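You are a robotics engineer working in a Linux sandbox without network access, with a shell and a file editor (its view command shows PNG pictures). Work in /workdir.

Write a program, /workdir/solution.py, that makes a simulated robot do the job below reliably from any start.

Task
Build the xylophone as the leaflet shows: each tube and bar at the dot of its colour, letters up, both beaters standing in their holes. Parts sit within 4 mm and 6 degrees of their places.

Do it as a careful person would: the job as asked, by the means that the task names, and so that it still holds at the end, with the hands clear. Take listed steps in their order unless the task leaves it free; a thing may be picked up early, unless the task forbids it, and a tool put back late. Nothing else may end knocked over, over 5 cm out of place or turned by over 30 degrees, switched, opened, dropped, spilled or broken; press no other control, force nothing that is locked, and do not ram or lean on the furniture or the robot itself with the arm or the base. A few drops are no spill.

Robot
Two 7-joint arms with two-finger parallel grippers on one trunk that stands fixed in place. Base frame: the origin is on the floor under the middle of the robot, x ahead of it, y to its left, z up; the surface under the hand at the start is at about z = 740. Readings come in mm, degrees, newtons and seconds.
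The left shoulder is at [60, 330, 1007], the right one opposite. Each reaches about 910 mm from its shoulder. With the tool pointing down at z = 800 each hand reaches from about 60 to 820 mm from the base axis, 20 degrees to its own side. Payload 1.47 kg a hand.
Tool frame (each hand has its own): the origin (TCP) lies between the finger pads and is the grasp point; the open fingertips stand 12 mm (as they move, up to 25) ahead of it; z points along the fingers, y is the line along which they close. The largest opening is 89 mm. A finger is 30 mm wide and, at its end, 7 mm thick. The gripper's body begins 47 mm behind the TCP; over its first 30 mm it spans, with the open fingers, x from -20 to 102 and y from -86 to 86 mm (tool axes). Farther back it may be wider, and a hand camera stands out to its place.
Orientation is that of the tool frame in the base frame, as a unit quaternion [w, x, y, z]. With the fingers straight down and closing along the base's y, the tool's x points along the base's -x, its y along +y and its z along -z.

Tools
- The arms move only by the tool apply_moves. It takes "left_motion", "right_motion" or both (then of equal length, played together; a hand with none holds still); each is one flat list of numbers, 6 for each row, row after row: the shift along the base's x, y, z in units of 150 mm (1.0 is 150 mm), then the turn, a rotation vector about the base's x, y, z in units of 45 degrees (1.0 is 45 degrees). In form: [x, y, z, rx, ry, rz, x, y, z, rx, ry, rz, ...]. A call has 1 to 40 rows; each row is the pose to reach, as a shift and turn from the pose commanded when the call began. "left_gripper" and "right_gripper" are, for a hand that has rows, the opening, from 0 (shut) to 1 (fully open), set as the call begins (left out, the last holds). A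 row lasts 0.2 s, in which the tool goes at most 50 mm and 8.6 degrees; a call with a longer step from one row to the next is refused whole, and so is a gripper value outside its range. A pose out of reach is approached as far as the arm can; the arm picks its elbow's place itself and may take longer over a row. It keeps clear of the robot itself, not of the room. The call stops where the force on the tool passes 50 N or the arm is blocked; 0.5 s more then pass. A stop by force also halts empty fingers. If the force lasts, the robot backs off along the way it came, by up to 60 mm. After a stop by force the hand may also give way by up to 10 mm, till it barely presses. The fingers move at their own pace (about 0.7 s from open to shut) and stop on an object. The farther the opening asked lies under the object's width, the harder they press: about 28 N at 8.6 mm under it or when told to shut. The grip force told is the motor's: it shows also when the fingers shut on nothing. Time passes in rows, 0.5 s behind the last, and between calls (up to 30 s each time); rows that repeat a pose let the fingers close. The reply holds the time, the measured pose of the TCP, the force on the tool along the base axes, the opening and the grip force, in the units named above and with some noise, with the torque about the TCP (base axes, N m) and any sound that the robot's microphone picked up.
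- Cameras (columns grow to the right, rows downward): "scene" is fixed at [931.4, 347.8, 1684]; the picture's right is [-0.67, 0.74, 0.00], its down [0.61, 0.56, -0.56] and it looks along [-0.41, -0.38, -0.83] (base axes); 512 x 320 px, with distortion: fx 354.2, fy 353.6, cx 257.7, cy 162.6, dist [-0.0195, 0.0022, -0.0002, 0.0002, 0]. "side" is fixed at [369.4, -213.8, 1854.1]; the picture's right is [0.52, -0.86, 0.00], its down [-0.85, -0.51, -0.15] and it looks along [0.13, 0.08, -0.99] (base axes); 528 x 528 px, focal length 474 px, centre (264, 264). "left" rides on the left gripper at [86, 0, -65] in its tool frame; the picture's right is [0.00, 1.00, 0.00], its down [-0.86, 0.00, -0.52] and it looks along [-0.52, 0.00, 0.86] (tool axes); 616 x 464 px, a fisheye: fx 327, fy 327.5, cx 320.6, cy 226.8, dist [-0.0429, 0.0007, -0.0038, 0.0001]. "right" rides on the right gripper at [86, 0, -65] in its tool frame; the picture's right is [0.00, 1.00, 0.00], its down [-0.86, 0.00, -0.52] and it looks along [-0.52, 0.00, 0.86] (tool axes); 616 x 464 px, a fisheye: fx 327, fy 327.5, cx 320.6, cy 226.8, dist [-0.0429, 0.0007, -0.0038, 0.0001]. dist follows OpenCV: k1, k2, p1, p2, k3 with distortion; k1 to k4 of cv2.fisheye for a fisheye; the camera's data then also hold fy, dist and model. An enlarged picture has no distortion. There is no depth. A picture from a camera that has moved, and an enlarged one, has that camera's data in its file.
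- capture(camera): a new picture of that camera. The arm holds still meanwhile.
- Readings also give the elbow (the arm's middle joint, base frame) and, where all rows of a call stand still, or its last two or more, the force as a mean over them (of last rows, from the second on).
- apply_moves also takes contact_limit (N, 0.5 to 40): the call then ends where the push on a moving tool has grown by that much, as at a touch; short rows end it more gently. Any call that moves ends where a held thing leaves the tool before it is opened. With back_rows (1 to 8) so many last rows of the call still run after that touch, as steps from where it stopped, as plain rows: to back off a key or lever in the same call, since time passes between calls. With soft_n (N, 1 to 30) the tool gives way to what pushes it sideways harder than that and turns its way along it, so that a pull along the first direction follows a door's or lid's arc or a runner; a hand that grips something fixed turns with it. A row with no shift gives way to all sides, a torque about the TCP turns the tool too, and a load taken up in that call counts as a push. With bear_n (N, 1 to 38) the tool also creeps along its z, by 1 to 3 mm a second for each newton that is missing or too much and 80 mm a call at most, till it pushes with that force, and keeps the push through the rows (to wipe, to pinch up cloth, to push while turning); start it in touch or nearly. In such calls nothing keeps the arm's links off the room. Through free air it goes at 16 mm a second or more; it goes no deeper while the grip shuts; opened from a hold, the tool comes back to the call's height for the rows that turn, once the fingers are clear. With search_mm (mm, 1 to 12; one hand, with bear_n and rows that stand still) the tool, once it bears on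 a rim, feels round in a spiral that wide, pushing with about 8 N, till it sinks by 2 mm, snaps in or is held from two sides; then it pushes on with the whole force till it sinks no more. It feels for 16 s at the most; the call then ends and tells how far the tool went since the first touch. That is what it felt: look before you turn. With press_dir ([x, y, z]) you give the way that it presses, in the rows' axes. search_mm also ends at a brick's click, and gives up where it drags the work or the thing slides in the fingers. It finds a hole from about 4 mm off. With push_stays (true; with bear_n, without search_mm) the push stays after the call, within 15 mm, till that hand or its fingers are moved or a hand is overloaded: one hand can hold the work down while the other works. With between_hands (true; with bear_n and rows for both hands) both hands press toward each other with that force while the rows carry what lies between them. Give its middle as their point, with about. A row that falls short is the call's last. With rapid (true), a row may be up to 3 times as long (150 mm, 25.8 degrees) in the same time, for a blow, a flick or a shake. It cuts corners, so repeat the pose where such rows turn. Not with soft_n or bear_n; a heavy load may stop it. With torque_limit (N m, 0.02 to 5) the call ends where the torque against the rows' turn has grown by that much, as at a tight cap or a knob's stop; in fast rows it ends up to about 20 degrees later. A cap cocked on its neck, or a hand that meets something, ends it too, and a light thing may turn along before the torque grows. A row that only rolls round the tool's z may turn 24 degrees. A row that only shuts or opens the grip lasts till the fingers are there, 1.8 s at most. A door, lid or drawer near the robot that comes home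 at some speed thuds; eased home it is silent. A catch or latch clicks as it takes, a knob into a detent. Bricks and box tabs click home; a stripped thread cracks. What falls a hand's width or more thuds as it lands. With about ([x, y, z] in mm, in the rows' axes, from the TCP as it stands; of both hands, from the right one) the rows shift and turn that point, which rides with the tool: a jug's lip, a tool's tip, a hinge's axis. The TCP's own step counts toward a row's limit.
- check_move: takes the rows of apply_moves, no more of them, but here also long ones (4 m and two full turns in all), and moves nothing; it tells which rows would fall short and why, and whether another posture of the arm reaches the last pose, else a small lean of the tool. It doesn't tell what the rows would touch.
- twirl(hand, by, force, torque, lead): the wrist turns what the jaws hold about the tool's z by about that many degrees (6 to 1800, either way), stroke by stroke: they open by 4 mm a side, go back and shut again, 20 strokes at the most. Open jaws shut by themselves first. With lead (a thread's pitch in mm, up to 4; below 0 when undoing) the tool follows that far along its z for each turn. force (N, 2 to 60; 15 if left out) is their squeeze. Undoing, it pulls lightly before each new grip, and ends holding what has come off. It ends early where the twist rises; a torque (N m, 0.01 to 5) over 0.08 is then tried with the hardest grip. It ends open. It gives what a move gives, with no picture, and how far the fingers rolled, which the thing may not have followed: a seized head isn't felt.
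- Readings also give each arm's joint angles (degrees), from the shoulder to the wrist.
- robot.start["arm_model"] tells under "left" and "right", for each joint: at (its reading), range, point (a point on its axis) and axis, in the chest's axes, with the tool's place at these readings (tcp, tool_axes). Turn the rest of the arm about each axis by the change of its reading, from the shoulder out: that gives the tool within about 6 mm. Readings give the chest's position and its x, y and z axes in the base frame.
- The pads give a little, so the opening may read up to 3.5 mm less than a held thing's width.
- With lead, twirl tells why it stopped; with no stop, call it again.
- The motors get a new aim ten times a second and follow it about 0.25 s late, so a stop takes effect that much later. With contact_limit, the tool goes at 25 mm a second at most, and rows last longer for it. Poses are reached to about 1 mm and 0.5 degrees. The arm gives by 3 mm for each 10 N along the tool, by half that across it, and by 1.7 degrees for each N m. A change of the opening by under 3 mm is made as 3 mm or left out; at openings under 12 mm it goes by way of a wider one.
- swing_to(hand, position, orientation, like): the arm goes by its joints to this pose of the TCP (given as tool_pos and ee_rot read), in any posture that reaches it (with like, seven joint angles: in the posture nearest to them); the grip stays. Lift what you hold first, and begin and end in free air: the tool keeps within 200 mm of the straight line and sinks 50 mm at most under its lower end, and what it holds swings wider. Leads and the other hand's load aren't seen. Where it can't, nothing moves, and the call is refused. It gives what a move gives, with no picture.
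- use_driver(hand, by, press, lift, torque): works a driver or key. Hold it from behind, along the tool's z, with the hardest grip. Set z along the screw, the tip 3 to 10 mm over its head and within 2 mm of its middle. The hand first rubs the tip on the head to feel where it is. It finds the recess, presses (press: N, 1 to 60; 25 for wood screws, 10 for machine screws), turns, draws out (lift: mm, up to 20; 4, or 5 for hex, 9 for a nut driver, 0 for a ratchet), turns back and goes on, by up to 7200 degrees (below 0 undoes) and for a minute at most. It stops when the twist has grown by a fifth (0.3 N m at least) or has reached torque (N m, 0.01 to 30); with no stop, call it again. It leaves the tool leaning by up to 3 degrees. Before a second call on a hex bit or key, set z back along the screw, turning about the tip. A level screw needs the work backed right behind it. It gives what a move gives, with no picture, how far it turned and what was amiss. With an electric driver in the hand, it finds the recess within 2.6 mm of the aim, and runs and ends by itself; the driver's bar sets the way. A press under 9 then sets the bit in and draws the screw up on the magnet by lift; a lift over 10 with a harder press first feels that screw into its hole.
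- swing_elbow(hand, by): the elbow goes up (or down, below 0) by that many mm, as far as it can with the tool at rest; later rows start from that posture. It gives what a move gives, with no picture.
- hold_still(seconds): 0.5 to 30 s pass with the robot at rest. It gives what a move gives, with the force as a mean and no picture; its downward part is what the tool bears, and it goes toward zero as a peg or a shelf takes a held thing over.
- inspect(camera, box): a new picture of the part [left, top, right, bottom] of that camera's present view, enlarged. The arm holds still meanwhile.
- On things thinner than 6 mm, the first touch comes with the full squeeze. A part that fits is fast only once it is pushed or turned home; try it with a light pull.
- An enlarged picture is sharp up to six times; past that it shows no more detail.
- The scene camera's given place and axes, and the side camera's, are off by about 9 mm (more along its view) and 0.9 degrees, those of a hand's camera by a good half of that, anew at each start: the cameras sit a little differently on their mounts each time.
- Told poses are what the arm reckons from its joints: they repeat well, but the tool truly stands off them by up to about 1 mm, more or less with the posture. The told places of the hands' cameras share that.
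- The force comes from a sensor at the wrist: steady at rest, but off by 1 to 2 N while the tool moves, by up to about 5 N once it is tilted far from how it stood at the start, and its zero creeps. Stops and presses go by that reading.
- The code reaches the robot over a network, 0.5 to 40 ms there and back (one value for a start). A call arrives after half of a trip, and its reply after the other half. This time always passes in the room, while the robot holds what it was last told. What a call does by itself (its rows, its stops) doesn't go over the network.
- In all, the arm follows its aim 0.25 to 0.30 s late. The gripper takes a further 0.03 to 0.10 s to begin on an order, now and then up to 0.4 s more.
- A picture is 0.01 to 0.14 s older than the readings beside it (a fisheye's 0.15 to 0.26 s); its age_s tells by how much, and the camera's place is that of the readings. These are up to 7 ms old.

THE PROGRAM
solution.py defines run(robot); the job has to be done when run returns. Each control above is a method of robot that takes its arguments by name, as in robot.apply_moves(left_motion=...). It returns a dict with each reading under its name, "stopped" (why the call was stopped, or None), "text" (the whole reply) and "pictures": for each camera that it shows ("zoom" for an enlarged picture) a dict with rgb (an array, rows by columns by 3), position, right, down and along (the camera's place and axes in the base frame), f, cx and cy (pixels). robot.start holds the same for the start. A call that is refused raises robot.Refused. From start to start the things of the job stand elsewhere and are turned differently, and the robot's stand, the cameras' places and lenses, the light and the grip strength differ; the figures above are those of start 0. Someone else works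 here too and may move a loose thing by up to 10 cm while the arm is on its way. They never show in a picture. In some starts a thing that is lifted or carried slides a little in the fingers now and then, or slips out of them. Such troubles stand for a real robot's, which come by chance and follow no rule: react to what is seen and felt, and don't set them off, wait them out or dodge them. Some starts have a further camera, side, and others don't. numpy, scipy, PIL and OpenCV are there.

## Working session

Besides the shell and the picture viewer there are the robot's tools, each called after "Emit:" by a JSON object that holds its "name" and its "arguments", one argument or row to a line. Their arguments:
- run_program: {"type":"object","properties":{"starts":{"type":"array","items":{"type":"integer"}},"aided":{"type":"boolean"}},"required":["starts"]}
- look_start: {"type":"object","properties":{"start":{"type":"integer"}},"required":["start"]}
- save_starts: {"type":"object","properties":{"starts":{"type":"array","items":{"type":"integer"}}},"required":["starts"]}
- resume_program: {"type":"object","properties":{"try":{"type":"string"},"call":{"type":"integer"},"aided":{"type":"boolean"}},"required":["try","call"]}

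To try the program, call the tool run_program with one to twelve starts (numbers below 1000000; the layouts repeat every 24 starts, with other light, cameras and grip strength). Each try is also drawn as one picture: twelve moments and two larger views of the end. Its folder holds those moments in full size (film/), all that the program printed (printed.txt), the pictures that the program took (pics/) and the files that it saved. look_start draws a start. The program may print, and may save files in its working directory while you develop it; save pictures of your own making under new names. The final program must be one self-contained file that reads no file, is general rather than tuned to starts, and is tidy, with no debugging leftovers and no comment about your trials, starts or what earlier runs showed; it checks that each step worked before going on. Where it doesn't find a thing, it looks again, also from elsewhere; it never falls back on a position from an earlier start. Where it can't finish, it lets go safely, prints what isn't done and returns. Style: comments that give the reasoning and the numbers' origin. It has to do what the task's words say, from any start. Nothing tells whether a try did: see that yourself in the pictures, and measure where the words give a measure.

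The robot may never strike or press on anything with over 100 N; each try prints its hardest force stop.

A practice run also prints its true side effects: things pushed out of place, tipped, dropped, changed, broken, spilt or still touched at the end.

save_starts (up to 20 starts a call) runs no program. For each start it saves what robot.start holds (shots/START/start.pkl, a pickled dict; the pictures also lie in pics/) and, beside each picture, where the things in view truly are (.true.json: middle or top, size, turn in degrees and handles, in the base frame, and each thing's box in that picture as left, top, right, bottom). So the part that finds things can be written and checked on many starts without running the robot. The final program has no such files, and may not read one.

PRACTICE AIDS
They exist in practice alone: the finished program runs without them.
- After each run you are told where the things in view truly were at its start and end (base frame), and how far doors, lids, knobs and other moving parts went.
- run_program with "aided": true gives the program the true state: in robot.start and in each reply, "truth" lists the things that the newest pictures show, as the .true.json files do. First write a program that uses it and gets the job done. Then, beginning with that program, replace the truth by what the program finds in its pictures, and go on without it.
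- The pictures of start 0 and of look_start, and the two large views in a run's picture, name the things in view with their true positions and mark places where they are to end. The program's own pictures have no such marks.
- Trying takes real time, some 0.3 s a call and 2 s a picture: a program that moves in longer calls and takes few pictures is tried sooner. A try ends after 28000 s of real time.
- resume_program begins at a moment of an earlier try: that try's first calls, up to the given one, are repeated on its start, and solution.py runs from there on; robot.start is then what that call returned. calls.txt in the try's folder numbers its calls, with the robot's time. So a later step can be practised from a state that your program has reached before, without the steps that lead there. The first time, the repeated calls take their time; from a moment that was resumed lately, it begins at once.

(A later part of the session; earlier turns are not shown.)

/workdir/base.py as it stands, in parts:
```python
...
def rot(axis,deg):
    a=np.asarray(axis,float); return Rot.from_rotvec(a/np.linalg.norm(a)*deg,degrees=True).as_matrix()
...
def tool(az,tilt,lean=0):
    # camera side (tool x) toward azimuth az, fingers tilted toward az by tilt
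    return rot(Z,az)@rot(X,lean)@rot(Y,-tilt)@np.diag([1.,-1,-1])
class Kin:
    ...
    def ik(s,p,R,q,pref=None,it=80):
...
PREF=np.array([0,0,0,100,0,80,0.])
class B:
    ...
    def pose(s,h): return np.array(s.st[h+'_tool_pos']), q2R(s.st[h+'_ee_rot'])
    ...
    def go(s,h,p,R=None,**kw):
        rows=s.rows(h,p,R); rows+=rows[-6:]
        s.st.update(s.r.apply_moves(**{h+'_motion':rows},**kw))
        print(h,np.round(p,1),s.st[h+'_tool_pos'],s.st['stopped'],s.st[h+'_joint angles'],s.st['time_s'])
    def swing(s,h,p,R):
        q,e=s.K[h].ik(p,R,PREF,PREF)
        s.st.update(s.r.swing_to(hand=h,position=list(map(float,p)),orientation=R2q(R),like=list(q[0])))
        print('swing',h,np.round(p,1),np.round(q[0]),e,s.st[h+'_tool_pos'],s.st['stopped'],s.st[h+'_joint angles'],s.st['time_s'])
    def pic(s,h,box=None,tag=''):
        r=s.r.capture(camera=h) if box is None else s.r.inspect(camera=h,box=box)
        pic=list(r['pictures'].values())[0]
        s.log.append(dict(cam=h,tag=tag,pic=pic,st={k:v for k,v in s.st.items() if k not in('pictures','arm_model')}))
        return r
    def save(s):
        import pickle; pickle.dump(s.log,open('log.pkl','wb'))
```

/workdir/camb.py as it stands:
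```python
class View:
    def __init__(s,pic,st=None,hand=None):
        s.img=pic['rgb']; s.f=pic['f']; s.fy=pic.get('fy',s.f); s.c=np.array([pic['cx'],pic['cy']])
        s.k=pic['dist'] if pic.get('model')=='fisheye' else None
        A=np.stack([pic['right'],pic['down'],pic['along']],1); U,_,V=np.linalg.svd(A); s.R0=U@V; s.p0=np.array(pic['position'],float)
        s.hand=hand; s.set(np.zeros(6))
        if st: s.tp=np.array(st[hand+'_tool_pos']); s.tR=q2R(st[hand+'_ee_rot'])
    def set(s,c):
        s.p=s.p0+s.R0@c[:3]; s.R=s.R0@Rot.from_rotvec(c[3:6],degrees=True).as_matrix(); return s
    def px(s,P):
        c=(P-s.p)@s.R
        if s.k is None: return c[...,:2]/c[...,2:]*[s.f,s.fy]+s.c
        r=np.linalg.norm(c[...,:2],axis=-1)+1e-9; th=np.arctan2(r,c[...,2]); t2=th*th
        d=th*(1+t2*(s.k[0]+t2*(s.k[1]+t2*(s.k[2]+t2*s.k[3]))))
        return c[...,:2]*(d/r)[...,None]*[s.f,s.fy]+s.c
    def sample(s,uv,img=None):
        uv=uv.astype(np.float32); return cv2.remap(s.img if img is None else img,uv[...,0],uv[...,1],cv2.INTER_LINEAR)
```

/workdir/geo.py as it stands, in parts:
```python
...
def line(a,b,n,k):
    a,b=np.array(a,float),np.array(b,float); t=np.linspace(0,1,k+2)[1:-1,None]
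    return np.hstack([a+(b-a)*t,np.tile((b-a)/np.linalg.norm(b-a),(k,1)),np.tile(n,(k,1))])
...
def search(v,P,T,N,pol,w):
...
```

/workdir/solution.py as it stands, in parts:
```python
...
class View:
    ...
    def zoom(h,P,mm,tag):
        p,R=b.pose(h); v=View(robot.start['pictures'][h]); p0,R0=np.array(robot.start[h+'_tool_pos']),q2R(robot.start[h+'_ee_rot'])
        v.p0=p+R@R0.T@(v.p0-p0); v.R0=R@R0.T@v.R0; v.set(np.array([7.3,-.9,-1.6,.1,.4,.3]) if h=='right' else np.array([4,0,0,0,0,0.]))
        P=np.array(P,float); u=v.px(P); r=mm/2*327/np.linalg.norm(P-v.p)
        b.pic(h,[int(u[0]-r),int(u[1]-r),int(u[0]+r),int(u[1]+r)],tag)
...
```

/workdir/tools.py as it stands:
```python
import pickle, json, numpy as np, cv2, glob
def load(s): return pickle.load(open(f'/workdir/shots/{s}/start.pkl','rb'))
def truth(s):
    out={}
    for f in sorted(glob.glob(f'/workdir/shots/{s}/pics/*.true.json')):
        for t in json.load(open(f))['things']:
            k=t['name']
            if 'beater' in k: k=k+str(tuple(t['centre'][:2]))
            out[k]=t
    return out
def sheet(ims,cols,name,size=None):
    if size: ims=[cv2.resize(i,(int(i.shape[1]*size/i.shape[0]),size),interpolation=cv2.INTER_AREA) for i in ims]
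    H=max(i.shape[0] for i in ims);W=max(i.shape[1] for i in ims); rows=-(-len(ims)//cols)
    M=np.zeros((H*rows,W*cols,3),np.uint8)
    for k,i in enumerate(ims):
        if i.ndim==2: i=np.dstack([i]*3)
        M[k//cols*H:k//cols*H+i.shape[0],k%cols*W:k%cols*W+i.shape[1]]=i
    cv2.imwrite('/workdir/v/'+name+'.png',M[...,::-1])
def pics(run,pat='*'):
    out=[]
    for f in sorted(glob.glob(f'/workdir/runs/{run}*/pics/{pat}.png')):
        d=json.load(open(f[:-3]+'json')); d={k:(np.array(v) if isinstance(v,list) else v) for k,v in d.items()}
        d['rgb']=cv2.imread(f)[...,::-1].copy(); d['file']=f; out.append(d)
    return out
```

View /workdir/v/a.png

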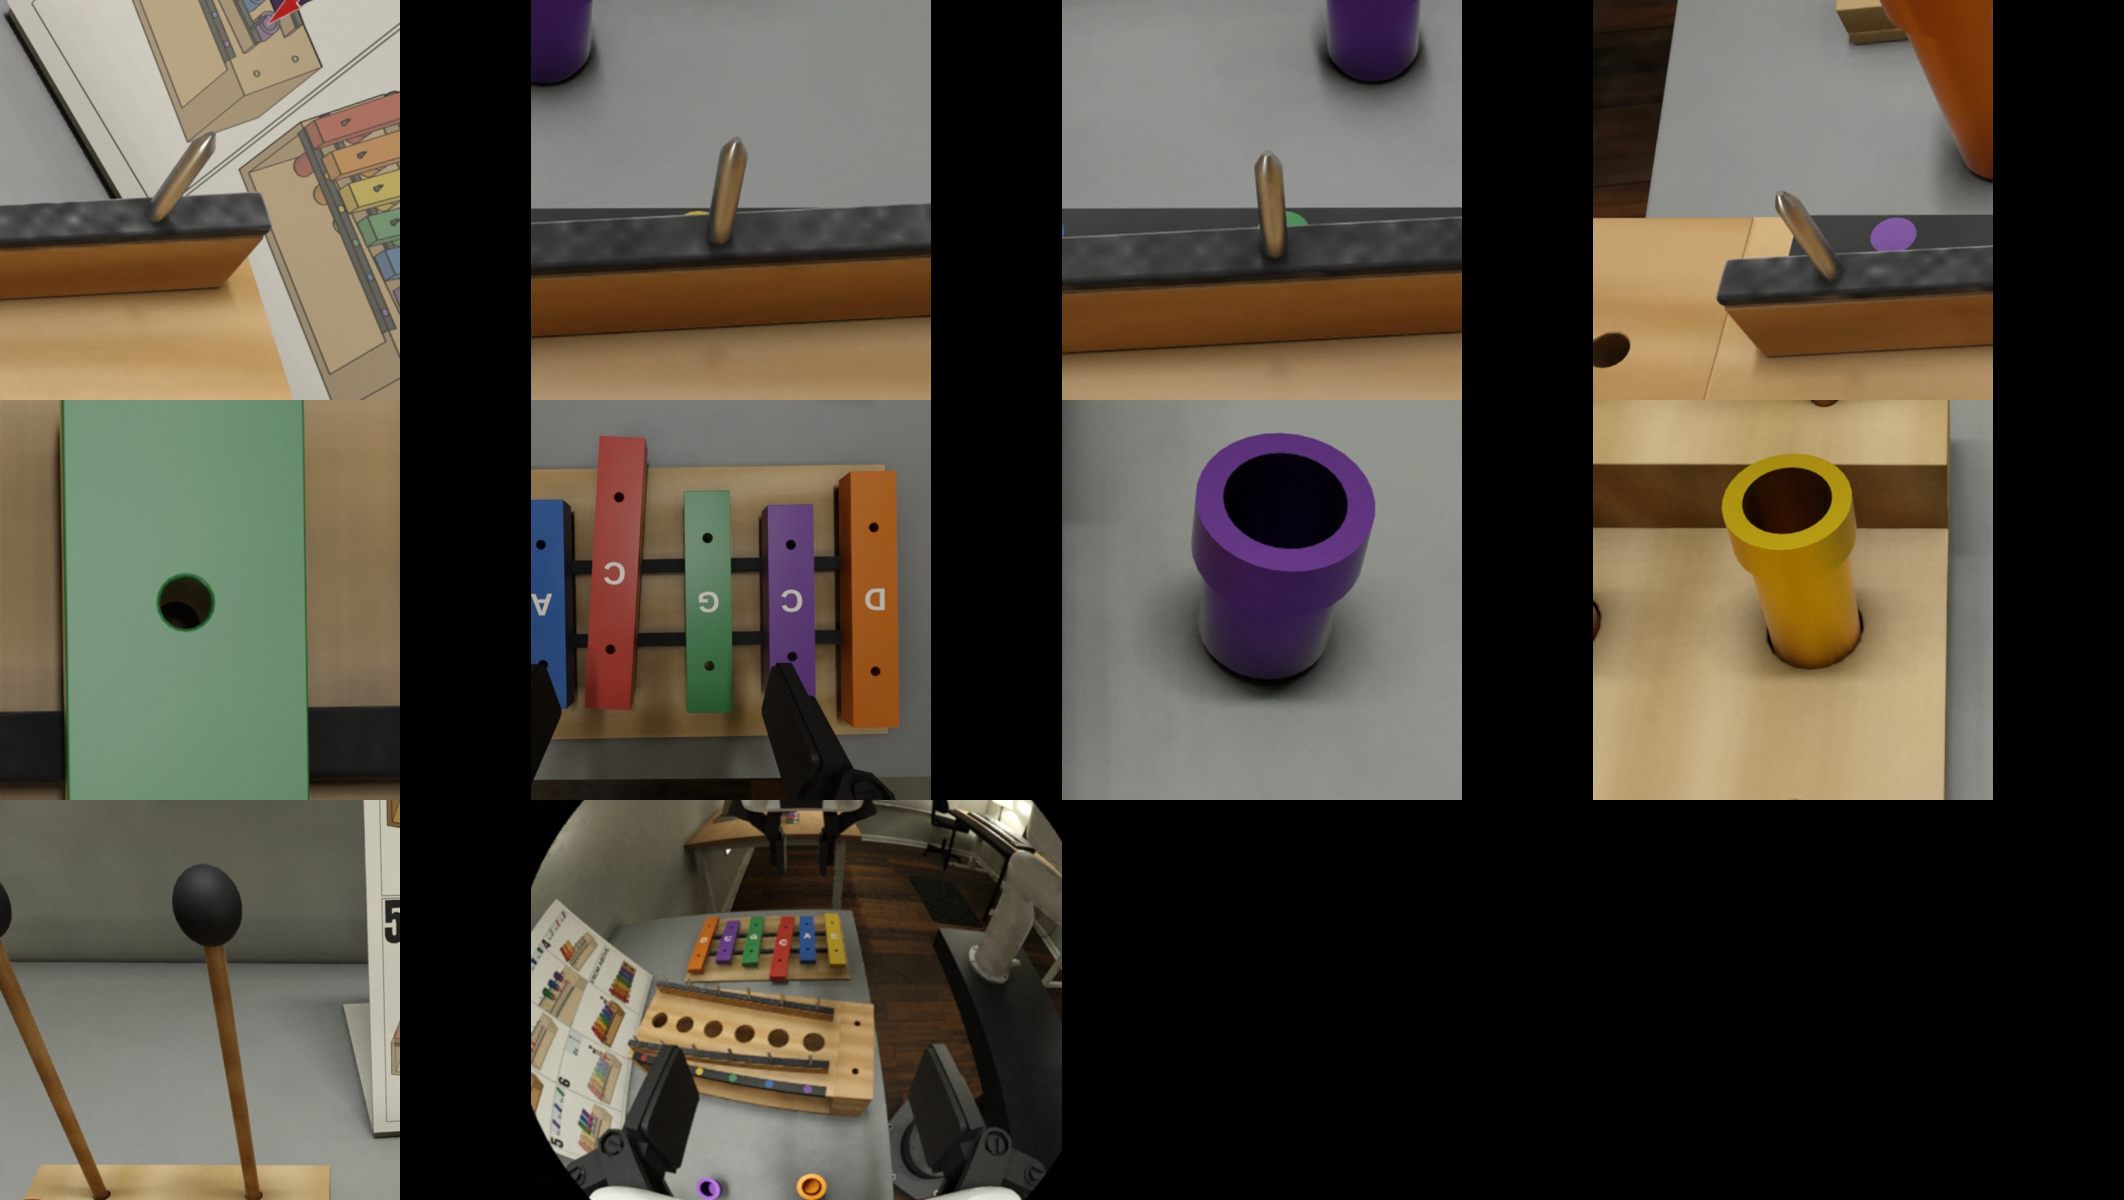

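```bash
cd /workdir
python3 -c "
from tools import *; from cam import *
from scipy.optimize import least_squares
exec(open('geo.py').read().split('def line')[1].join(['def line','']).split('def model')[0])
src=open('geo.py').read(); exec(src[src.index('def search'):src.index('G.update(c0')])
P=pics('006','*zoom')
def tube(x,v,Ln):
    c=np.array([x[0],x[1],x[2]]); ro,ri,rb,hc=16.5,x[3],x[4],x[5]
    d=v.p-c; a=np.arctan2(d[1],d[0]); D=np.hypot(*d[:2])
    def arc(z,r,a0,a1,k):
        t=np.linspace(a0,a1,k); n=np.stack([np.cos(t),np.sin(t),0*t],1); return np.hstack([c+r*n-z*Z,np.cross(Z,n),n])
    E=[arc(0,ro,0,6.2,50),arc(0,ri,0,6.2,40),arc(hc,ro,a-1.3,a+1.3,20)]
    if Ln: E.append(arc(Ln,rb,a-1.2,a+1.2,20))
    for s in(1,-1):
        t=a+s*np.arccos(rb/D); n=np.array([np.cos(t),np.sin(t),0]); E.append(line(c+rb*n-25*Z,c+rb*n-(Ln or 55)*Z,n,20))
    return np.vstack(E)
ims=[]
for p,c,Ln,uv in((P[6],[647,112,783],43,(223*1.54,98*1.54)),(P[7],[635,195,813],0,(194*1.54,102*1.54))):
    v=View(p); r=v.R@[(uv[0]-v.c[0])/v.f,(uv[1]-v.c[1])/v.f,1]; c=v.p+r*(c[2]-v.p[2])/r[2]
    x=np.array([*c,11.5,13,12])
    for w in(12,10,8,6,4,4):
        E=tube(x,v,Ln); o=search(v,E[:,:3],E[:,3:6],E[:,6:],np.zeros(len(E)),w)
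        x=least_squares(lambda x:((v.px(tube(x,v,Ln)[:,:3])-o[0])*o[1]).sum(1)[o[2]],x,loss='cauchy',f_scale=w/4).x
    print(np.round(x,2)); im=v.img.copy()
    for u in v.px(tube(x,v,Ln)[:,:3]): cv2.circle(im,tuple(np.round(u).astype(int)),1,(0,255,255),-1)
    ims.append(im)
# pins
cal=np.array([7.28,-.86,-1.65,.11,.4,.27]); F=lambda x,y,z: rot(Z,172.28)@[x,y,z]+[598.4,-98.2,837.8]
Ls=np.array([190,179,169,155,147,134])
for p,i in zip(P[:4],(0,2,3,5)):
    v=View(p).set(cal); im=v.img.copy()
    for z,r in((19,2),(38,2),(42,.3)):
        for a in np.arange(0,6.3,.5): cv2.circle(im,tuple(np.round(v.px(F(-138+46*i+r*np.cos(a),-.276*Ls[i]+r*np.sin(a),z))).astype(int)),1,(0,255,255),-1)
    ims.append(im)
sheet(ims,3,'a',480)
v=View(P[5]).set(cal); g=cv2.cvtColor(v.img,cv2.COLOR_RGB2GRAY)
n,l,st,ce=cv2.connectedComponentsWithStats((g<35).astype(np.uint8))
for s,c in zip(st,ce):
    if 80<s[4]<260 and abs(s[2]-s[3])<4:
        r=v.R@[(c[0]-v.c[0])/v.f,(c[1]-v.c[1])/v.f,1]; print(np.round(v.p+r*(767-v.p[2])/r[2],1))
"
```

```text
[646.02 114.25 793.3   11.34  12.81  13.78]
[633.25 197.21 824.71  11.34  13.4   13.36]
[ 566.2 -304.6  767. ]
[ 744.9 -327.   767. ]
[ 627.9 -333.6  767. ]
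[ 511.5 -337.3  767. ]
[ 686.3 -338.8  767. ]
[ 559.1 -410.9  767. ]
[ 686.7 -417.3  767. ]
[ 628.8 -423.6  767. ]
[ 745.2 -428.2  767. ]
```

View /workdir/v/a.png

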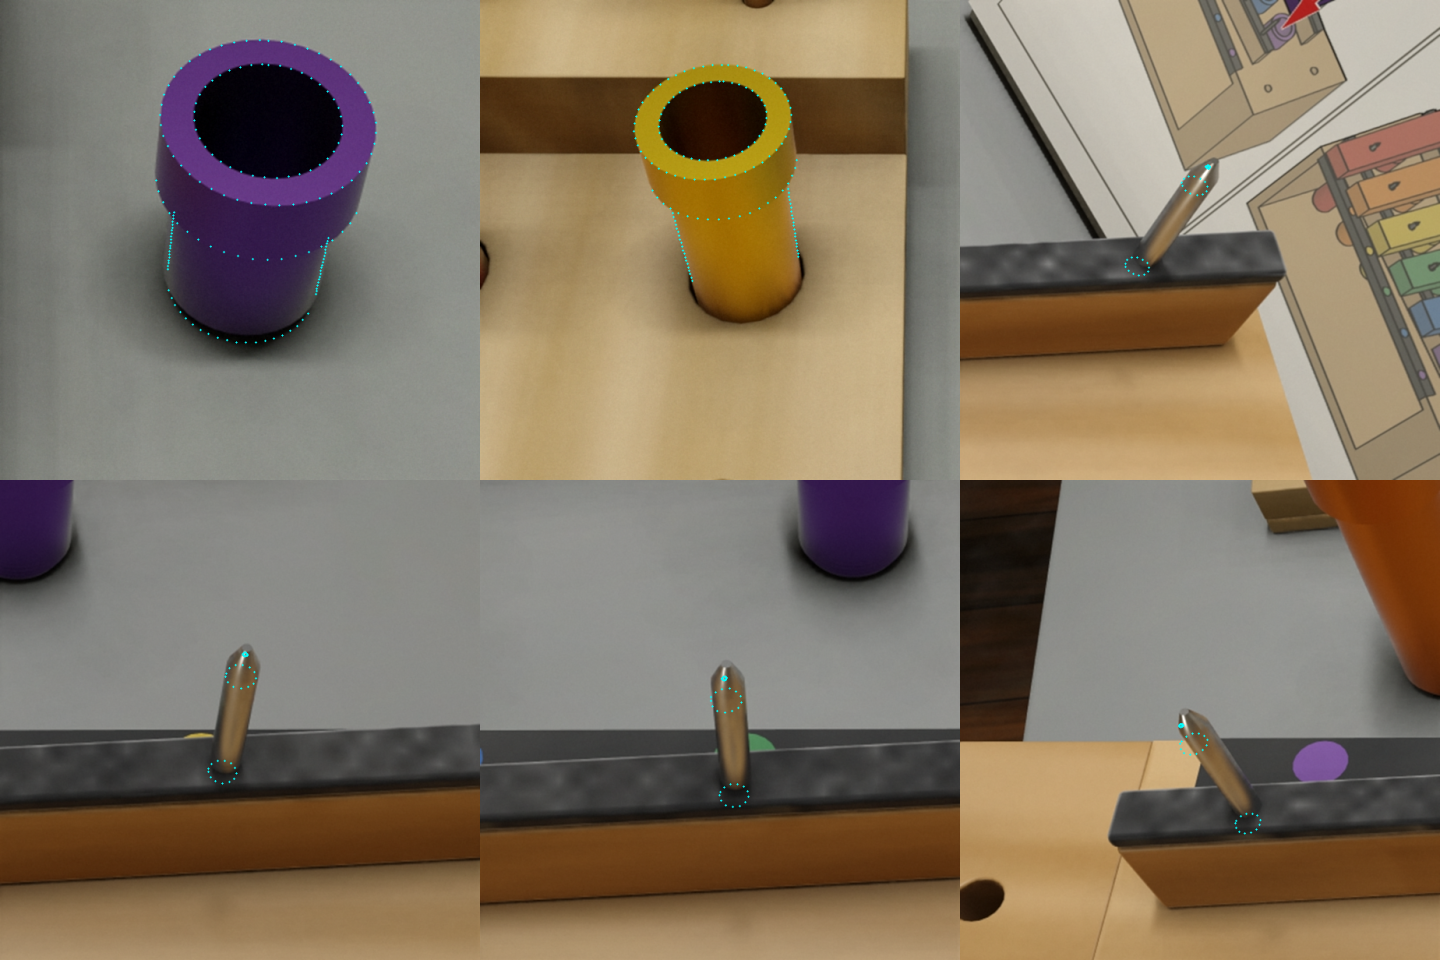

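```bash
cd /workdir
python3 -c "
from tools import *; from cam import *
import matplotlib
" ; python3 -c "
from tools import *; from cam import *
C=['red','orange','yellow','green','blue','purple']
rows={c:[] for c in C+['wood','table']}
for s in range(24):
    d=load(s);T=truth(s)
    for h in('right','left'):
        v=View(d['pictures'][h]); img=v.img.astype(np.float32)
        def col(P):
            u=v.px(np.array(P,float))
            if not(5<u[0]<610 and 5<u[1]<290): return None
            return np.median(img[int(u[1])-1:int(u[1])+2,int(u[0])-1:int(u[0])+2].reshape(-1,3),0)
        f=T['xylophone frame']
        mx=img.max(2);mn=img.min(2); m=(mx>90)&(mx<230)&((mx-mn)<.2*mx); g=np.median(img[m],0)
        rows['table'].append(g)
        w=g/g.mean()
        for k in(-1,1):
            c=col(rot(Z,f['yaw'])@[147,0*k,0]+[*f['centre'][:2],838])
            if c is not None: rows['wood'].append(c/w)
            for n in C:
                t=T.get(n+' bar')
                if t is None or h=='left': continue
                c=col(rot(Z,t['yaw'])@[0,k*25,7]+t['centre'])
                if c is not None: rows[n].append(c/w)
for k,r in rows.items():
    r=np.array(r,np.float32); hsv=cv2.cvtColor(r[None]/255,cv2.COLOR_RGB2HSV)[0]
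    if k=='red': hsv[:,0]=(hsv[:,0]+180)%360-180
    print(k,len(r),*[np.round(np.percentile(hsv[:,i],[5,20,50,80,95]),2) for i in range(3)])
r=np.array(rows['table']); print(np.round(np.percentile(r/r.mean(1,keepdims=True),[0,50,100],axis=0),2))
sheet([load(s)['pictures'][h]['rgb'] for s in(1,3,10,17,9,22) for h in('left','right')],4,'a',340)
"
```

```text
red 43 [1.6  4.89 5.86 6.91 7.95] [0.52 0.56 0.62 0.66 0.68] [0.64 0.7  0.77 0.83 0.87]Traceback (most recent call last):
  File "<string>", line 3, in <module>
    import matplotlib
ModuleNotFoundError: No module named 'matplotlib'
Traceback (most recent call last):
  File "<string>", line 26, in <module>
    r=np.array(r,np.float32); hsv=cv2.cvtColor(r[None]/255,cv2.COLOR_RGB2HSV)[0]
                                  ~~~~~~~~~~~~^^^^^^^^^^^^^^^^^^^^^^^^^^^^^^^
cv2.error: OpenCV(4.12.0) /io/opencv/modules/imgproc/src/color.cpp:199: error: (-215:Assertion failed) !_src.empty() in function 'cvtColor'
```

View /workdir/v/a.png

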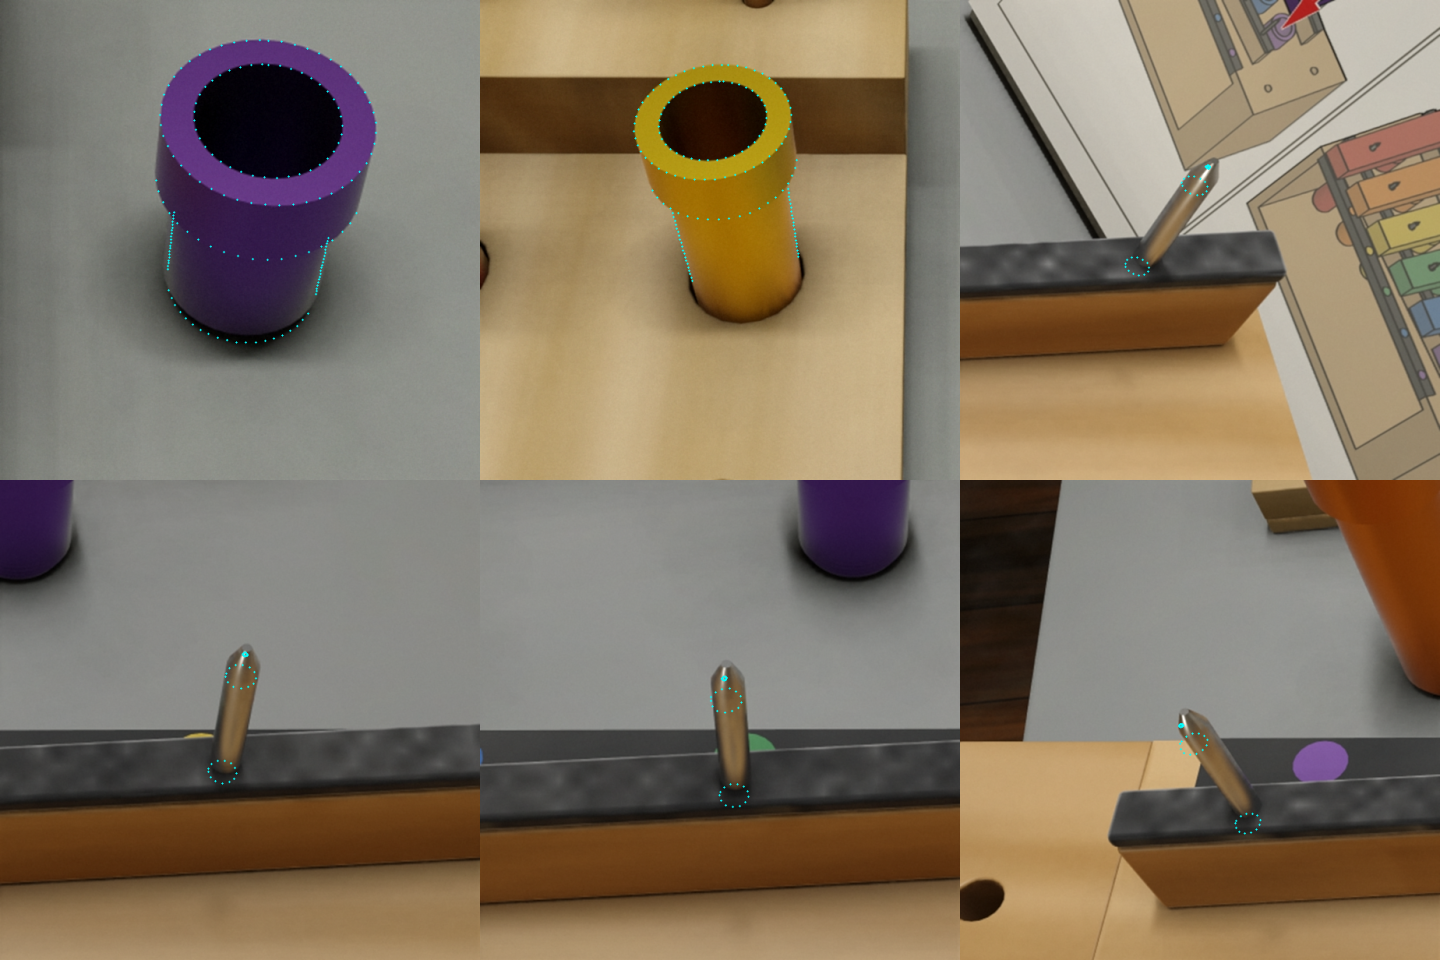

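```bash
cd /workdir; cat base.py camb.py > solution.py; cat >> solution.py <<'E'
CAM=np.array([86,0,-65.]); LOOK=np.array([-.517,0,.856])
def run(robot):
    import builtins; pr=builtins.print; builtins.print=lambda *a,**k:None
    b=B(robot)
    T={t['name']:t for t in robot.start['truth']}
    def campose(h,c,az,t):
        R=tool(az,t); p=np.array(c,float)-R@CAM; S=b.K[h].pt[0]
        while b.K[h].ik(p+25*(p-S)/np.linalg.norm(p-S),R,b.st[h+'_joint angles'],PREF)[1][0]>1:
            d=(S-p)*[1,1,0]; p=p+15*d/np.linalg.norm(d)
        return p,R
    b.swing('left',[430,400,1100],tool(0,31))
    b.swing('right',[430,-330,1100],tool(0,31))
    fc=np.array([*T['xylophone frame']['centre'][:2],838])
    for h,sg in(('right',-1),('left',1)):
        b.go(h,*campose(h,[590,sg*200,1220],0,31)); b.pic(h,tag='survey')
        S=b.K[h].pt[0]; a0=np.degrees(np.arctan2(*(fc-S)[1::-1]))
        for da,t,d in((sg*70,31,240),(0,52,240),(-sg*70,31,240),(0,15,260)):
            b.go(h,*campose(h,fc-tool(a0+da,t)@LOOK*d,a0+da,t)); b.pic(h,tag='cal')
        b.go(h,*campose(h,[590,sg*310,1090],0,31)); b.pic(h,tag='supply')
        if h=='right':
            c=T['red bar']['centre']; b.go(h,[c[0],c[1],c[2]+90],tool(90,31)); b.pic(h,tag='hover')
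            b.go(h,[c[0],c[1],1000],tool(90,31))
        else:
            c=T['yellow resonator']['centre']; b.go(h,[c[0]-30,c[1],900],tool(0,31)); b.pic(h,tag='hover')
        b.go(h,[430,sg*400,1100],tool(0,31))
    b.log.append(dict(truth=robot.start['truth']))
    b.save()
    if abs(robot.start['left_tool_pos'][1]-603.7)<1:
        f=lambda:(b.st['left_tool_pos'],np.round(Rot.from_matrix(b.pose('left')[1]@tool(0,31).T).as_rotvec(degrees=True),2).tolist())
        pr(f())
        for r in([0]*6,[0]*6,[.5/150,0,0,0,0,0],[.5/150,0,0,0,0,0],[.5/150,0,0,0,0,0],[0,-.3/150,0,0,0,0],[0,-.3/150,0,0,0,0],[0,0,0,0,0,.2/45],[0,0,0,0,0,.2/45],[0,0,-20/150,0,0,0],[0]*6,[0,0,20/150,0,0,0]):
            b.st.update(robot.apply_moves(left_motion=r*2)); pr(np.round(np.array(r)*[150,150,150,45,45,45],2).tolist(),f())
        b.st.update(robot.hold_still(seconds=1)); pr(f())
        b.swing('left',[520,100,1080],tool(-90,100)); b.go('right',[520,-150,1130],tool(90,0),right_gripper=32/89); pr(b.st['right_width'])
        robot.inspect(camera='left',box=[220,60,420,260]); b.go('right',[520,-150,1130],tool(0,0));  robot.inspect(camera='left',box=[220,60,420,260])
E
```

```text
(no output)
```

Emit:
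{"name": "run_program", "arguments": {
  "starts": [1,3,10,13,14,20],
  "aided": true
}}

```text
start 1: the program ran to its end; ended at 73 s after 51 calls; force stops 0; side effects: none; picture: runs/007_start1/film.png
truly, at the start (base frame, mm): xylophone frame middle [607.0, 10.0, 810.0], turned 17.0 degrees; red resonator middle [635.0, 325.0, 788.0], turned -90.0 degrees; red bar middle [581.0, -330.0, 760.0], turned -180.0 degrees; orange resonator middle [495.0, 245.0, 783.0], turned -90.0 degrees; orange bar middle [786.0, -350.0, 758.0], turned 21.0 degrees; yellow resonator middle [614.0, 178.0, 774.0], turned -179.0 degrees; yellow bar middle [465.0, -330.0, 760.0], turned -180.0 degrees; green resonator middle [446.0, 193.0, 769.0], turned 45.0 degrees; green bar middle [639.0, -330.0, 760.0], turned -180.0 degrees; blue resonator middle [445.0, 379.0, 766.0], turned 26.0 degrees; blue bar middle [523.0, -330.0, 760.0], turned -180.0 degrees; purple resonator middle [560.0, 184.0, 761.0], turned -13.0 degrees; purple bar middle [697.0, -330.0, 760.0], turned -180.0 degrees; xylophone beater middle [705.0, 325.0, 837.0], turned -90.0 degrees; xylophone beater middle [705.0, 245.0, 837.0], turned -90.0 degrees; recorder middle joint middle [467.0, 555.0, 760.0], turned -90.0 degrees
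truly, at the end (base frame, mm): xylophone frame middle [607.0, 10.0, 810.0], turned 17.0 degrees; red resonator middle [635.0, 325.0, 788.0], turned -90.0 degrees; red bar middle [581.0, -330.0, 760.0], turned -180.0 degrees; orange resonator middle [495.0, 245.0, 783.0], turned -90.0 degrees; orange bar middle [786.0, -350.0, 758.0], turned 21.0 degrees; yellow resonator middle [614.0, 178.0, 774.0], turned -179.0 degrees; yellow bar middle [465.0, -330.0, 760.0], turned -180.0 degrees; green resonator middle [446.0, 193.0, 769.0], turned 45.0 degrees; green bar middle [639.0, -330.0, 760.0], turned -180.0 degrees; blue resonator middle [445.0, 379.0, 766.0], turned 26.0 degrees; blue bar middle [523.0, -330.0, 760.0], turned -180.0 degrees; purple resonator middle [560.0, 184.0, 761.0], turned -13.0 degrees; purple bar middle [697.0, -330.0, 760.0], turned -180.0 degrees; xylophone beater middle [705.0, 325.0, 837.0], turned -90.0 degrees; xylophone beater middle [705.0, 245.0, 837.0], turned -90.0 degrees; tube board middle [595.0, 285.0, 762.0], turned -90.0 degrees
([429.7, 400.7, 1100.0], [-0.14, -0.1, 0.08])
[0, 0, 0, 0, 0, 0] ([429.8, 400.3, 1100.2], [0.0, -0.1, 0.0])
[0, 0, 0, 0, 0, 0] ([429.8, 400.3, 1100.1], [0.0, -0.1, 0.0])
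[0.5, 0.0, 0.0, 0.0, 0.0, 0.0] ([430.8, 400.4, 1100.4], [0.0, -0.1, 0.0])
[0.5, 0.0, 0.0, 0.0, 0.0, 0.0] ([430.8, 400.3, 1100.3], [0.0, -0.1, 0.0])
[0.5, 0.0, 0.0, 0.0, 0.0, 0.0] ([431.8, 399.8, 1100.5], [0.0, -0.1, 0.0])
[0.0, -0.3, 0.0, 0.0, 0.0, 0.0] ([431.7, 399.7, 1100.4], [0.0, -0.1, 0.0])
[0.0, -0.3, 0.0, 0.0, 0.0, 0.0] ([431.7, 399.7, 1100.4], [0.0, -0.1, 0.0])
[0.0, 0.0, 0.0, 0.0, 0.0, 0.2] ([431.7, 399.7, 1100.4], [0.0, -0.1, 0.0])
[0.0, 0.0, 0.0, 0.0, 0.0, 0.2] ([431.7, 399.7, 1100.5], [0.0, -0.1, 0.0])
[0.0, 0.0, -20.0, 0.0, 0.0, 0.0] ([431.4, 400.0, 1080.0], [-0.01, -0.1, 0.47])
[0, 0, 0, 0, 0, 0] ([431.5, 400.0, 1080.2], [-0.01, -0.1, 0.47])
[0.0, 0.0, 20.0, 0.0, 0.0, 0.0] ([431.4, 399.3, 1100.8], [-0.01, -0.1, 0.47])
([431.4, 399.3, 1100.7], [-0.01, -0.1, 0.47])
31.5

start 3: the program ran to its end; ended at 48 s after 33 calls; force stops 0; side effects: none; picture: runs/007_start3/film.png
truly, at the start (base frame, mm): xylophone frame middle [604.0, -9.0, 810.0], turned 32.0 degrees; red resonator middle [635.0, 325.0, 788.0], turned -90.0 degrees; red bar middle [572.0, -327.0, 760.0], turned 178.0 degrees; orange resonator middle [498.0, 188.0, 778.0], turned 134.0 degrees; orange bar middle [758.0, -268.0, 757.0], turned 166.0 degrees; yellow resonator middle [620.0, 179.0, 774.0], turned 104.0 degrees; yellow bar middle [456.0, -323.0, 760.0], turned 178.0 degrees; green resonator middle [565.0, 325.0, 774.0], turned -90.0 degrees; green bar middle [630.0, -329.0, 760.0], turned 178.0 degrees; blue resonator middle [495.0, 325.0, 771.0], turned -90.0 degrees; blue bar middle [514.0, -325.0, 760.0], turned 178.0 degrees; purple resonator middle [565.0, 245.0, 766.0], turned -90.0 degrees; purple bar middle [683.0, -293.0, 759.0], turned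 -176.0 degrees; xylophone beater middle [705.0, 325.0, 838.0], turned -90.0 degrees; xylophone beater middle [705.0, 245.0, 837.0], turned -90.0 degrees; bar board middle [601.0, -328.0, 746.0], turned -92.0 degrees
truly, at the end (base frame, mm): xylophone frame middle [604.0, -9.0, 810.0], turned 32.0 degrees; red resonator middle [635.0, 325.0, 788.0], turned -90.0 degrees; red bar middle [572.0, -327.0, 760.0], turned 178.0 degrees; orange resonator middle [498.0, 188.0, 778.0], turned 134.0 degrees; orange bar middle [758.0, -268.0, 757.0], turned 166.0 degrees; yellow resonator middle [620.0, 179.0, 774.0], turned 104.0 degrees; yellow bar middle [456.0, -323.0, 760.0], turned 178.0 degrees; green resonator middle [565.0, 325.0, 774.0], turned -90.0 degrees; green bar middle [630.0, -329.0, 760.0], turned 178.0 degrees; blue resonator middle [495.0, 325.0, 771.0], turned -90.0 degrees; blue bar middle [514.0, -325.0, 760.0], turned 178.0 degrees; purple resonator middle [565.0, 245.0, 766.0], turned -90.0 degrees; purple bar middle [683.0, -293.0, 759.0], turned -176.0 degrees; xylophone beater middle [705.0, 325.0, 838.0], turned -90.0 degrees; xylophone beater middle [705.0, 245.0, 837.0], turned -90.0 degrees; recorder foot joint middle [530.0, 480.0, 762.0], turned -90.0 degrees

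start 10: the program ran to its end; ended at 51 s after 33 calls; force stops 0; side effects: none; picture: runs/007_start10/film.png
truly, at the start (base frame, mm): xylophone frame middle [653.0, -35.0, 810.0], turned -92.0 degrees; red resonator middle [639.0, 320.0, 788.0], turned -88.0 degrees; red bar middle [581.0, -330.0, 760.0], turned 180.0 degrees; orange resonator middle [486.0, 145.0, 778.0], turned -64.0 degrees; orange bar middle [789.0, -363.0, 753.0], turned -5.0 degrees; yellow resonator middle [642.0, 240.0, 779.0], turned -88.0 degrees; yellow bar middle [465.0, -330.0, 760.0], turned 180.0 degrees; green resonator middle [569.0, 318.0, 774.0], turned -88.0 degrees; green bar middle [639.0, -330.0, 760.0], turned 180.0 degrees; blue resonator middle [588.0, 375.0, 766.0], turned -8.0 degrees; blue bar middle [523.0, -330.0, 760.0], turned 180.0 degrees; purple resonator middle [572.0, 238.0, 766.0], turned -88.0 degrees; purple bar middle [697.0, -330.0, 760.0], turned 180.0 degrees; xylophone beater middle [711.0, 324.0, 838.0], turned -88.0 degrees; xylophone beater middle [711.0, 242.0, 838.0], turned -88.0 degrees; bar board middle [610.0, -330.0, 746.0], turned -90.0 degrees
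truly, at the end (base frame, mm): xylophone frame middle [653.0, -35.0, 810.0], turned -92.0 degrees; red resonator middle [639.0, 320.0, 788.0], turned -88.0 degrees; red bar middle [581.0, -330.0, 760.0], turned 180.0 degrees; orange resonator middle [486.0, 145.0, 778.0], turned -64.0 degrees; orange bar middle [789.0, -363.0, 753.0], turned -5.0 degrees; yellow resonator middle [642.0, 240.0, 779.0], turned -88.0 degrees; yellow bar middle [465.0, -330.0, 760.0], turned 180.0 degrees; green resonator middle [569.0, 318.0, 774.0], turned -88.0 degrees; green bar middle [639.0, -330.0, 760.0], turned 180.0 degrees; blue resonator middle [588.0, 375.0, 766.0], turned -8.0 degrees; blue bar middle [523.0, -330.0, 760.0], turned 180.0 degrees; purple resonator middle [572.0, 238.0, 766.0], turned -88.0 degrees; purple bar middle [697.0, -330.0, 760.0], turned 180.0 degrees; xylophone beater middle [711.0, 324.0, 838.0], turned -88.0 degrees; xylophone beater middle [711.0, 242.0, 838.0], turned -88.0 degrees; recorder foot joint middle [530.0, 480.0, 762.0], turned -90.0 degrees

start 13: the program ran to its end; ended at 49 s after 33 calls; force stops 0; side effects: none; picture: runs/007_start13/film.png
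truly, at the start (base frame, mm): xylophone frame middle [679.0, 25.0, 810.0], turned -180.0 degrees; red resonator middle [696.0, 326.0, 788.0], turned -87.0 degrees; red bar middle [646.0, -290.0, 760.0], turned -177.0 degrees; orange resonator middle [560.0, 240.0, 783.0], turned -87.0 degrees; orange bar middle [820.0, -282.0, 760.0], turned -177.0 degrees; yellow resonator middle [734.0, 194.0, 774.0], turned 83.0 degrees; yellow bar middle [530.0, -295.0, 760.0], turned -177.0 degrees; green resonator middle [626.0, 323.0, 774.0], turned -87.0 degrees; green bar middle [707.0, -257.0, 760.0], turned 9.0 degrees; blue resonator middle [609.0, 376.0, 766.0], turned 103.0 degrees; blue bar middle [588.0, -292.0, 760.0], turned -177.0 degrees; purple resonator middle [551.0, 153.0, 761.0], turned 6.0 degrees; purple bar middle [762.0, -284.0, 760.0], turned -177.0 degrees; xylophone beater middle [767.0, 331.0, 838.0], turned -87.0 degrees; xylophone beater middle [769.0, 250.0, 838.0], turned -87.0 degrees; recorder middle joint middle [517.0, 555.0, 760.0], turned -90.0 degrees
truly, at the end (base frame, mm): xylophone frame middle [679.0, 25.0, 810.0], turned -180.0 degrees; red resonator middle [696.0, 326.0, 788.0], turned -87.0 degrees; red bar middle [646.0, -290.0, 760.0], turned -177.0 degrees; orange resonator middle [560.0, 240.0, 783.0], turned -87.0 degrees; orange bar middle [820.0, -282.0, 760.0], turned -177.0 degrees; yellow resonator middle [734.0, 194.0, 774.0], turned 83.0 degrees; yellow bar middle [530.0, -295.0, 760.0], turned -177.0 degrees; green resonator middle [626.0, 323.0, 774.0], turned -87.0 degrees; green bar middle [707.0, -257.0, 760.0], turned 9.0 degrees; blue resonator middle [609.0, 376.0, 766.0], turned 103.0 degrees; blue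 bar middle [588.0, -292.0, 760.0], turned -177.0 degrees; purple resonator middle [551.0, 153.0, 761.0], turned 6.0 degrees; purple bar middle [762.0, -284.0, 760.0], turned -177.0 degrees; xylophone beater middle [767.0, 331.0, 838.0], turned -87.0 degrees; xylophone beater middle [769.0, 250.0, 838.0], turned -87.0 degrees; recorder foot joint middle [580.0, 480.0, 762.0], turned -90.0 degrees

start 14: the program ran to its end; ended at 48 s after 33 calls; force stops 0; side effects: none; picture: runs/007_start14/film.png
truly, at the start (base frame, mm): xylophone frame middle [660.0, 38.0, 810.0], turned -7.0 degrees; red resonator middle [734.0, 480.0, 783.0], turned 96.0 degrees; red bar middle [631.0, -230.0, 760.0], turned 180.0 degrees; orange resonator middle [684.0, 344.0, 783.0], turned -165.0 degrees; orange bar middle [814.0, -158.0, 756.0], turned -174.0 degrees; yellow resonator middle [691.0, 222.0, 774.0], turned -75.0 degrees; yellow bar middle [515.0, -230.0, 760.0], turned 180.0 degrees; green resonator middle [615.0, 425.0, 774.0], turned -90.0 degrees; green bar middle [689.0, -230.0, 760.0], turned 180.0 degrees; blue resonator middle [495.0, 453.0, 766.0], turned 130.0 degrees; blue bar middle [573.0, -230.0, 760.0], turned 180.0 degrees; purple resonator middle [564.0, 230.0, 761.0], turned -21.0 degrees; purple bar middle [747.0, -230.0, 760.0], turned 180.0 degrees; xylophone beater middle [757.0, 427.0, 838.0], turned -90.0 degrees; xylophone beater middle [755.0, 345.0, 837.0], turned -90.0 degrees
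truly, at the end (base frame, mm): xylophone frame middle [660.0, 38.0, 810.0], turned -7.0 degrees; red resonator middle [734.0, 480.0, 783.0], turned 96.0 degrees; red bar middle [631.0, -230.0, 760.0], turned 180.0 degrees; orange resonator middle [684.0, 344.0, 783.0], turned -165.0 degrees; orange bar middle [814.0, -158.0, 756.0], turned -174.0 degrees; yellow resonator middle [691.0, 222.0, 774.0], turned -75.0 degrees; yellow bar middle [515.0, -230.0, 760.0], turned 180.0 degrees; green resonator middle [615.0, 425.0, 774.0], turned -90.0 degrees; green bar middle [689.0, -230.0, 760.0], turned 180.0 degrees; blue resonator middle [495.0, 453.0, 766.0], turned 130.0 degrees; blue bar middle [573.0, -230.0, 760.0], turned 180.0 degrees; purple resonator middle [564.0, 230.0, 761.0], turned -21.0 degrees; purple bar middle [747.0, -230.0, 760.0], turned 180.0 degrees; xylophone beater middle [757.0, 427.0, 838.0], turned -90.0 degrees; xylophone beater middle [755.0, 345.0, 837.0], turned -90.0 degrees; recorder foot joint middle [580.0, 580.0, 762.0], turned -90.0 degrees

start 20: the program ran to its end; ended at 50 s after 33 calls; force stops 0; side effects: none; picture: runs/007_start20/film.png
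truly, at the start (base frame, mm): xylophone frame middle [580.0, -123.0, 810.0], turned 81.0 degrees; red resonator middle [605.0, 279.0, 783.0], turned -24.0 degrees; red bar middle [631.0, -430.0, 760.0], turned 180.0 degrees; orange resonator middle [544.0, 146.0, 783.0], turned -91.0 degrees; orange bar middle [805.0, -430.0, 760.0], turned 180.0 degrees; yellow resonator middle [684.0, 143.0, 779.0], turned -91.0 degrees; yellow bar middle [515.0, -430.0, 760.0], turned 180.0 degrees; green resonator middle [616.0, 224.0, 774.0], turned -91.0 degrees; green bar middle [689.0, -430.0, 760.0], turned 180.0 degrees; blue resonator middle [546.0, 226.0, 771.0], turned -91.0 degrees; blue bar middle [573.0, -430.0, 760.0], turned 180.0 degrees; purple resonator middle [749.0, 46.0, 761.0], turned -44.0 degrees; purple bar middle [747.0, -430.0, 760.0], turned 180.0 degrees; xylophone beater middle [757.0, 223.0, 838.0], turned -91.0 degrees; xylophone beater middle [754.0, 142.0, 838.0], turned -91.0 degrees; bar board middle [660.0, -430.0, 746.0], turned -90.0 degrees
truly, at the end (base frame, mm): xylophone frame middle [580.0, -123.0, 810.0], turned 81.0 degrees; red resonator middle [605.0, 279.0, 783.0], turned -24.0 degrees; red bar middle [631.0, -430.0, 760.0], turned 180.0 degrees; orange resonator middle [544.0, 146.0, 783.0], turned -91.0 degrees; orange bar middle [805.0, -430.0, 760.0], turned 180.0 degrees; yellow resonator middle [684.0, 143.0, 779.0], turned -91.0 degrees; yellow bar middle [515.0, -430.0, 760.0], turned 180.0 degrees; green resonator middle [616.0, 224.0, 774.0], turned -91.0 degrees; green bar middle [689.0, -430.0, 760.0], turned 180.0 degrees; blue resonator middle [546.0, 226.0, 771.0], turned -91.0 degrees; blue bar middle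 [573.0, -430.0, 760.0], turned 180.0 degrees; purple resonator middle [749.0, 46.0, 761.0], turned -44.0 degrees; purple bar middle [747.0, -430.0, 760.0], turned 180.0 degrees; xylophone beater middle [757.0, 223.0, 838.0], turned -91.0 degrees; xylophone beater middle [754.0, 142.0, 838.0], turned -91.0 degrees; recorder middle joint middle [517.0, 455.0, 760.0], turned -90.0 degrees
```

```bash
cd /workdir
python3 -c "
from tools import *
ims=[]
for s in (1,10):
    L=pickle.load(open(f'runs/007_start{s}/log.pkl','rb'))[:-1]
    ims+=[l['pic']['rgb'] for l in L if l['tag']!='cal']
sheet(ims,3,'a',400)
sheet([p['rgb'] for p in pics('007_start1/../007_start1/','*zoom')] or [cv2.imread(f)[...,::-1] for f in sorted(glob.glob('runs/007_start1/pics/*zoom.png'))],2,'b')
"; cat runs/007_start1/pics/*zoom.json
```

```text
{"position": [520.2, 178.7, 1153.8], "right": [-1.0, -0.0025, 0.0036], "down": [-0.0044, 0.3619, -0.9323], "along": [0.001, -0.9323, -0.3619], "f": 868.2, "cx": 309.7, "cy": 518.7, "age_s": 0.231}{"position": [519.9, 178.3, 1153.9], "right": [-1.0, -0.0021, 0.0036], "down": [-0.0041, 0.362, -0.9322], "along": [0.0006, -0.9322, -0.362], "f": 868.2, "cx": 309.7, "cy": 518.7, "age_s": 0.224}
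```

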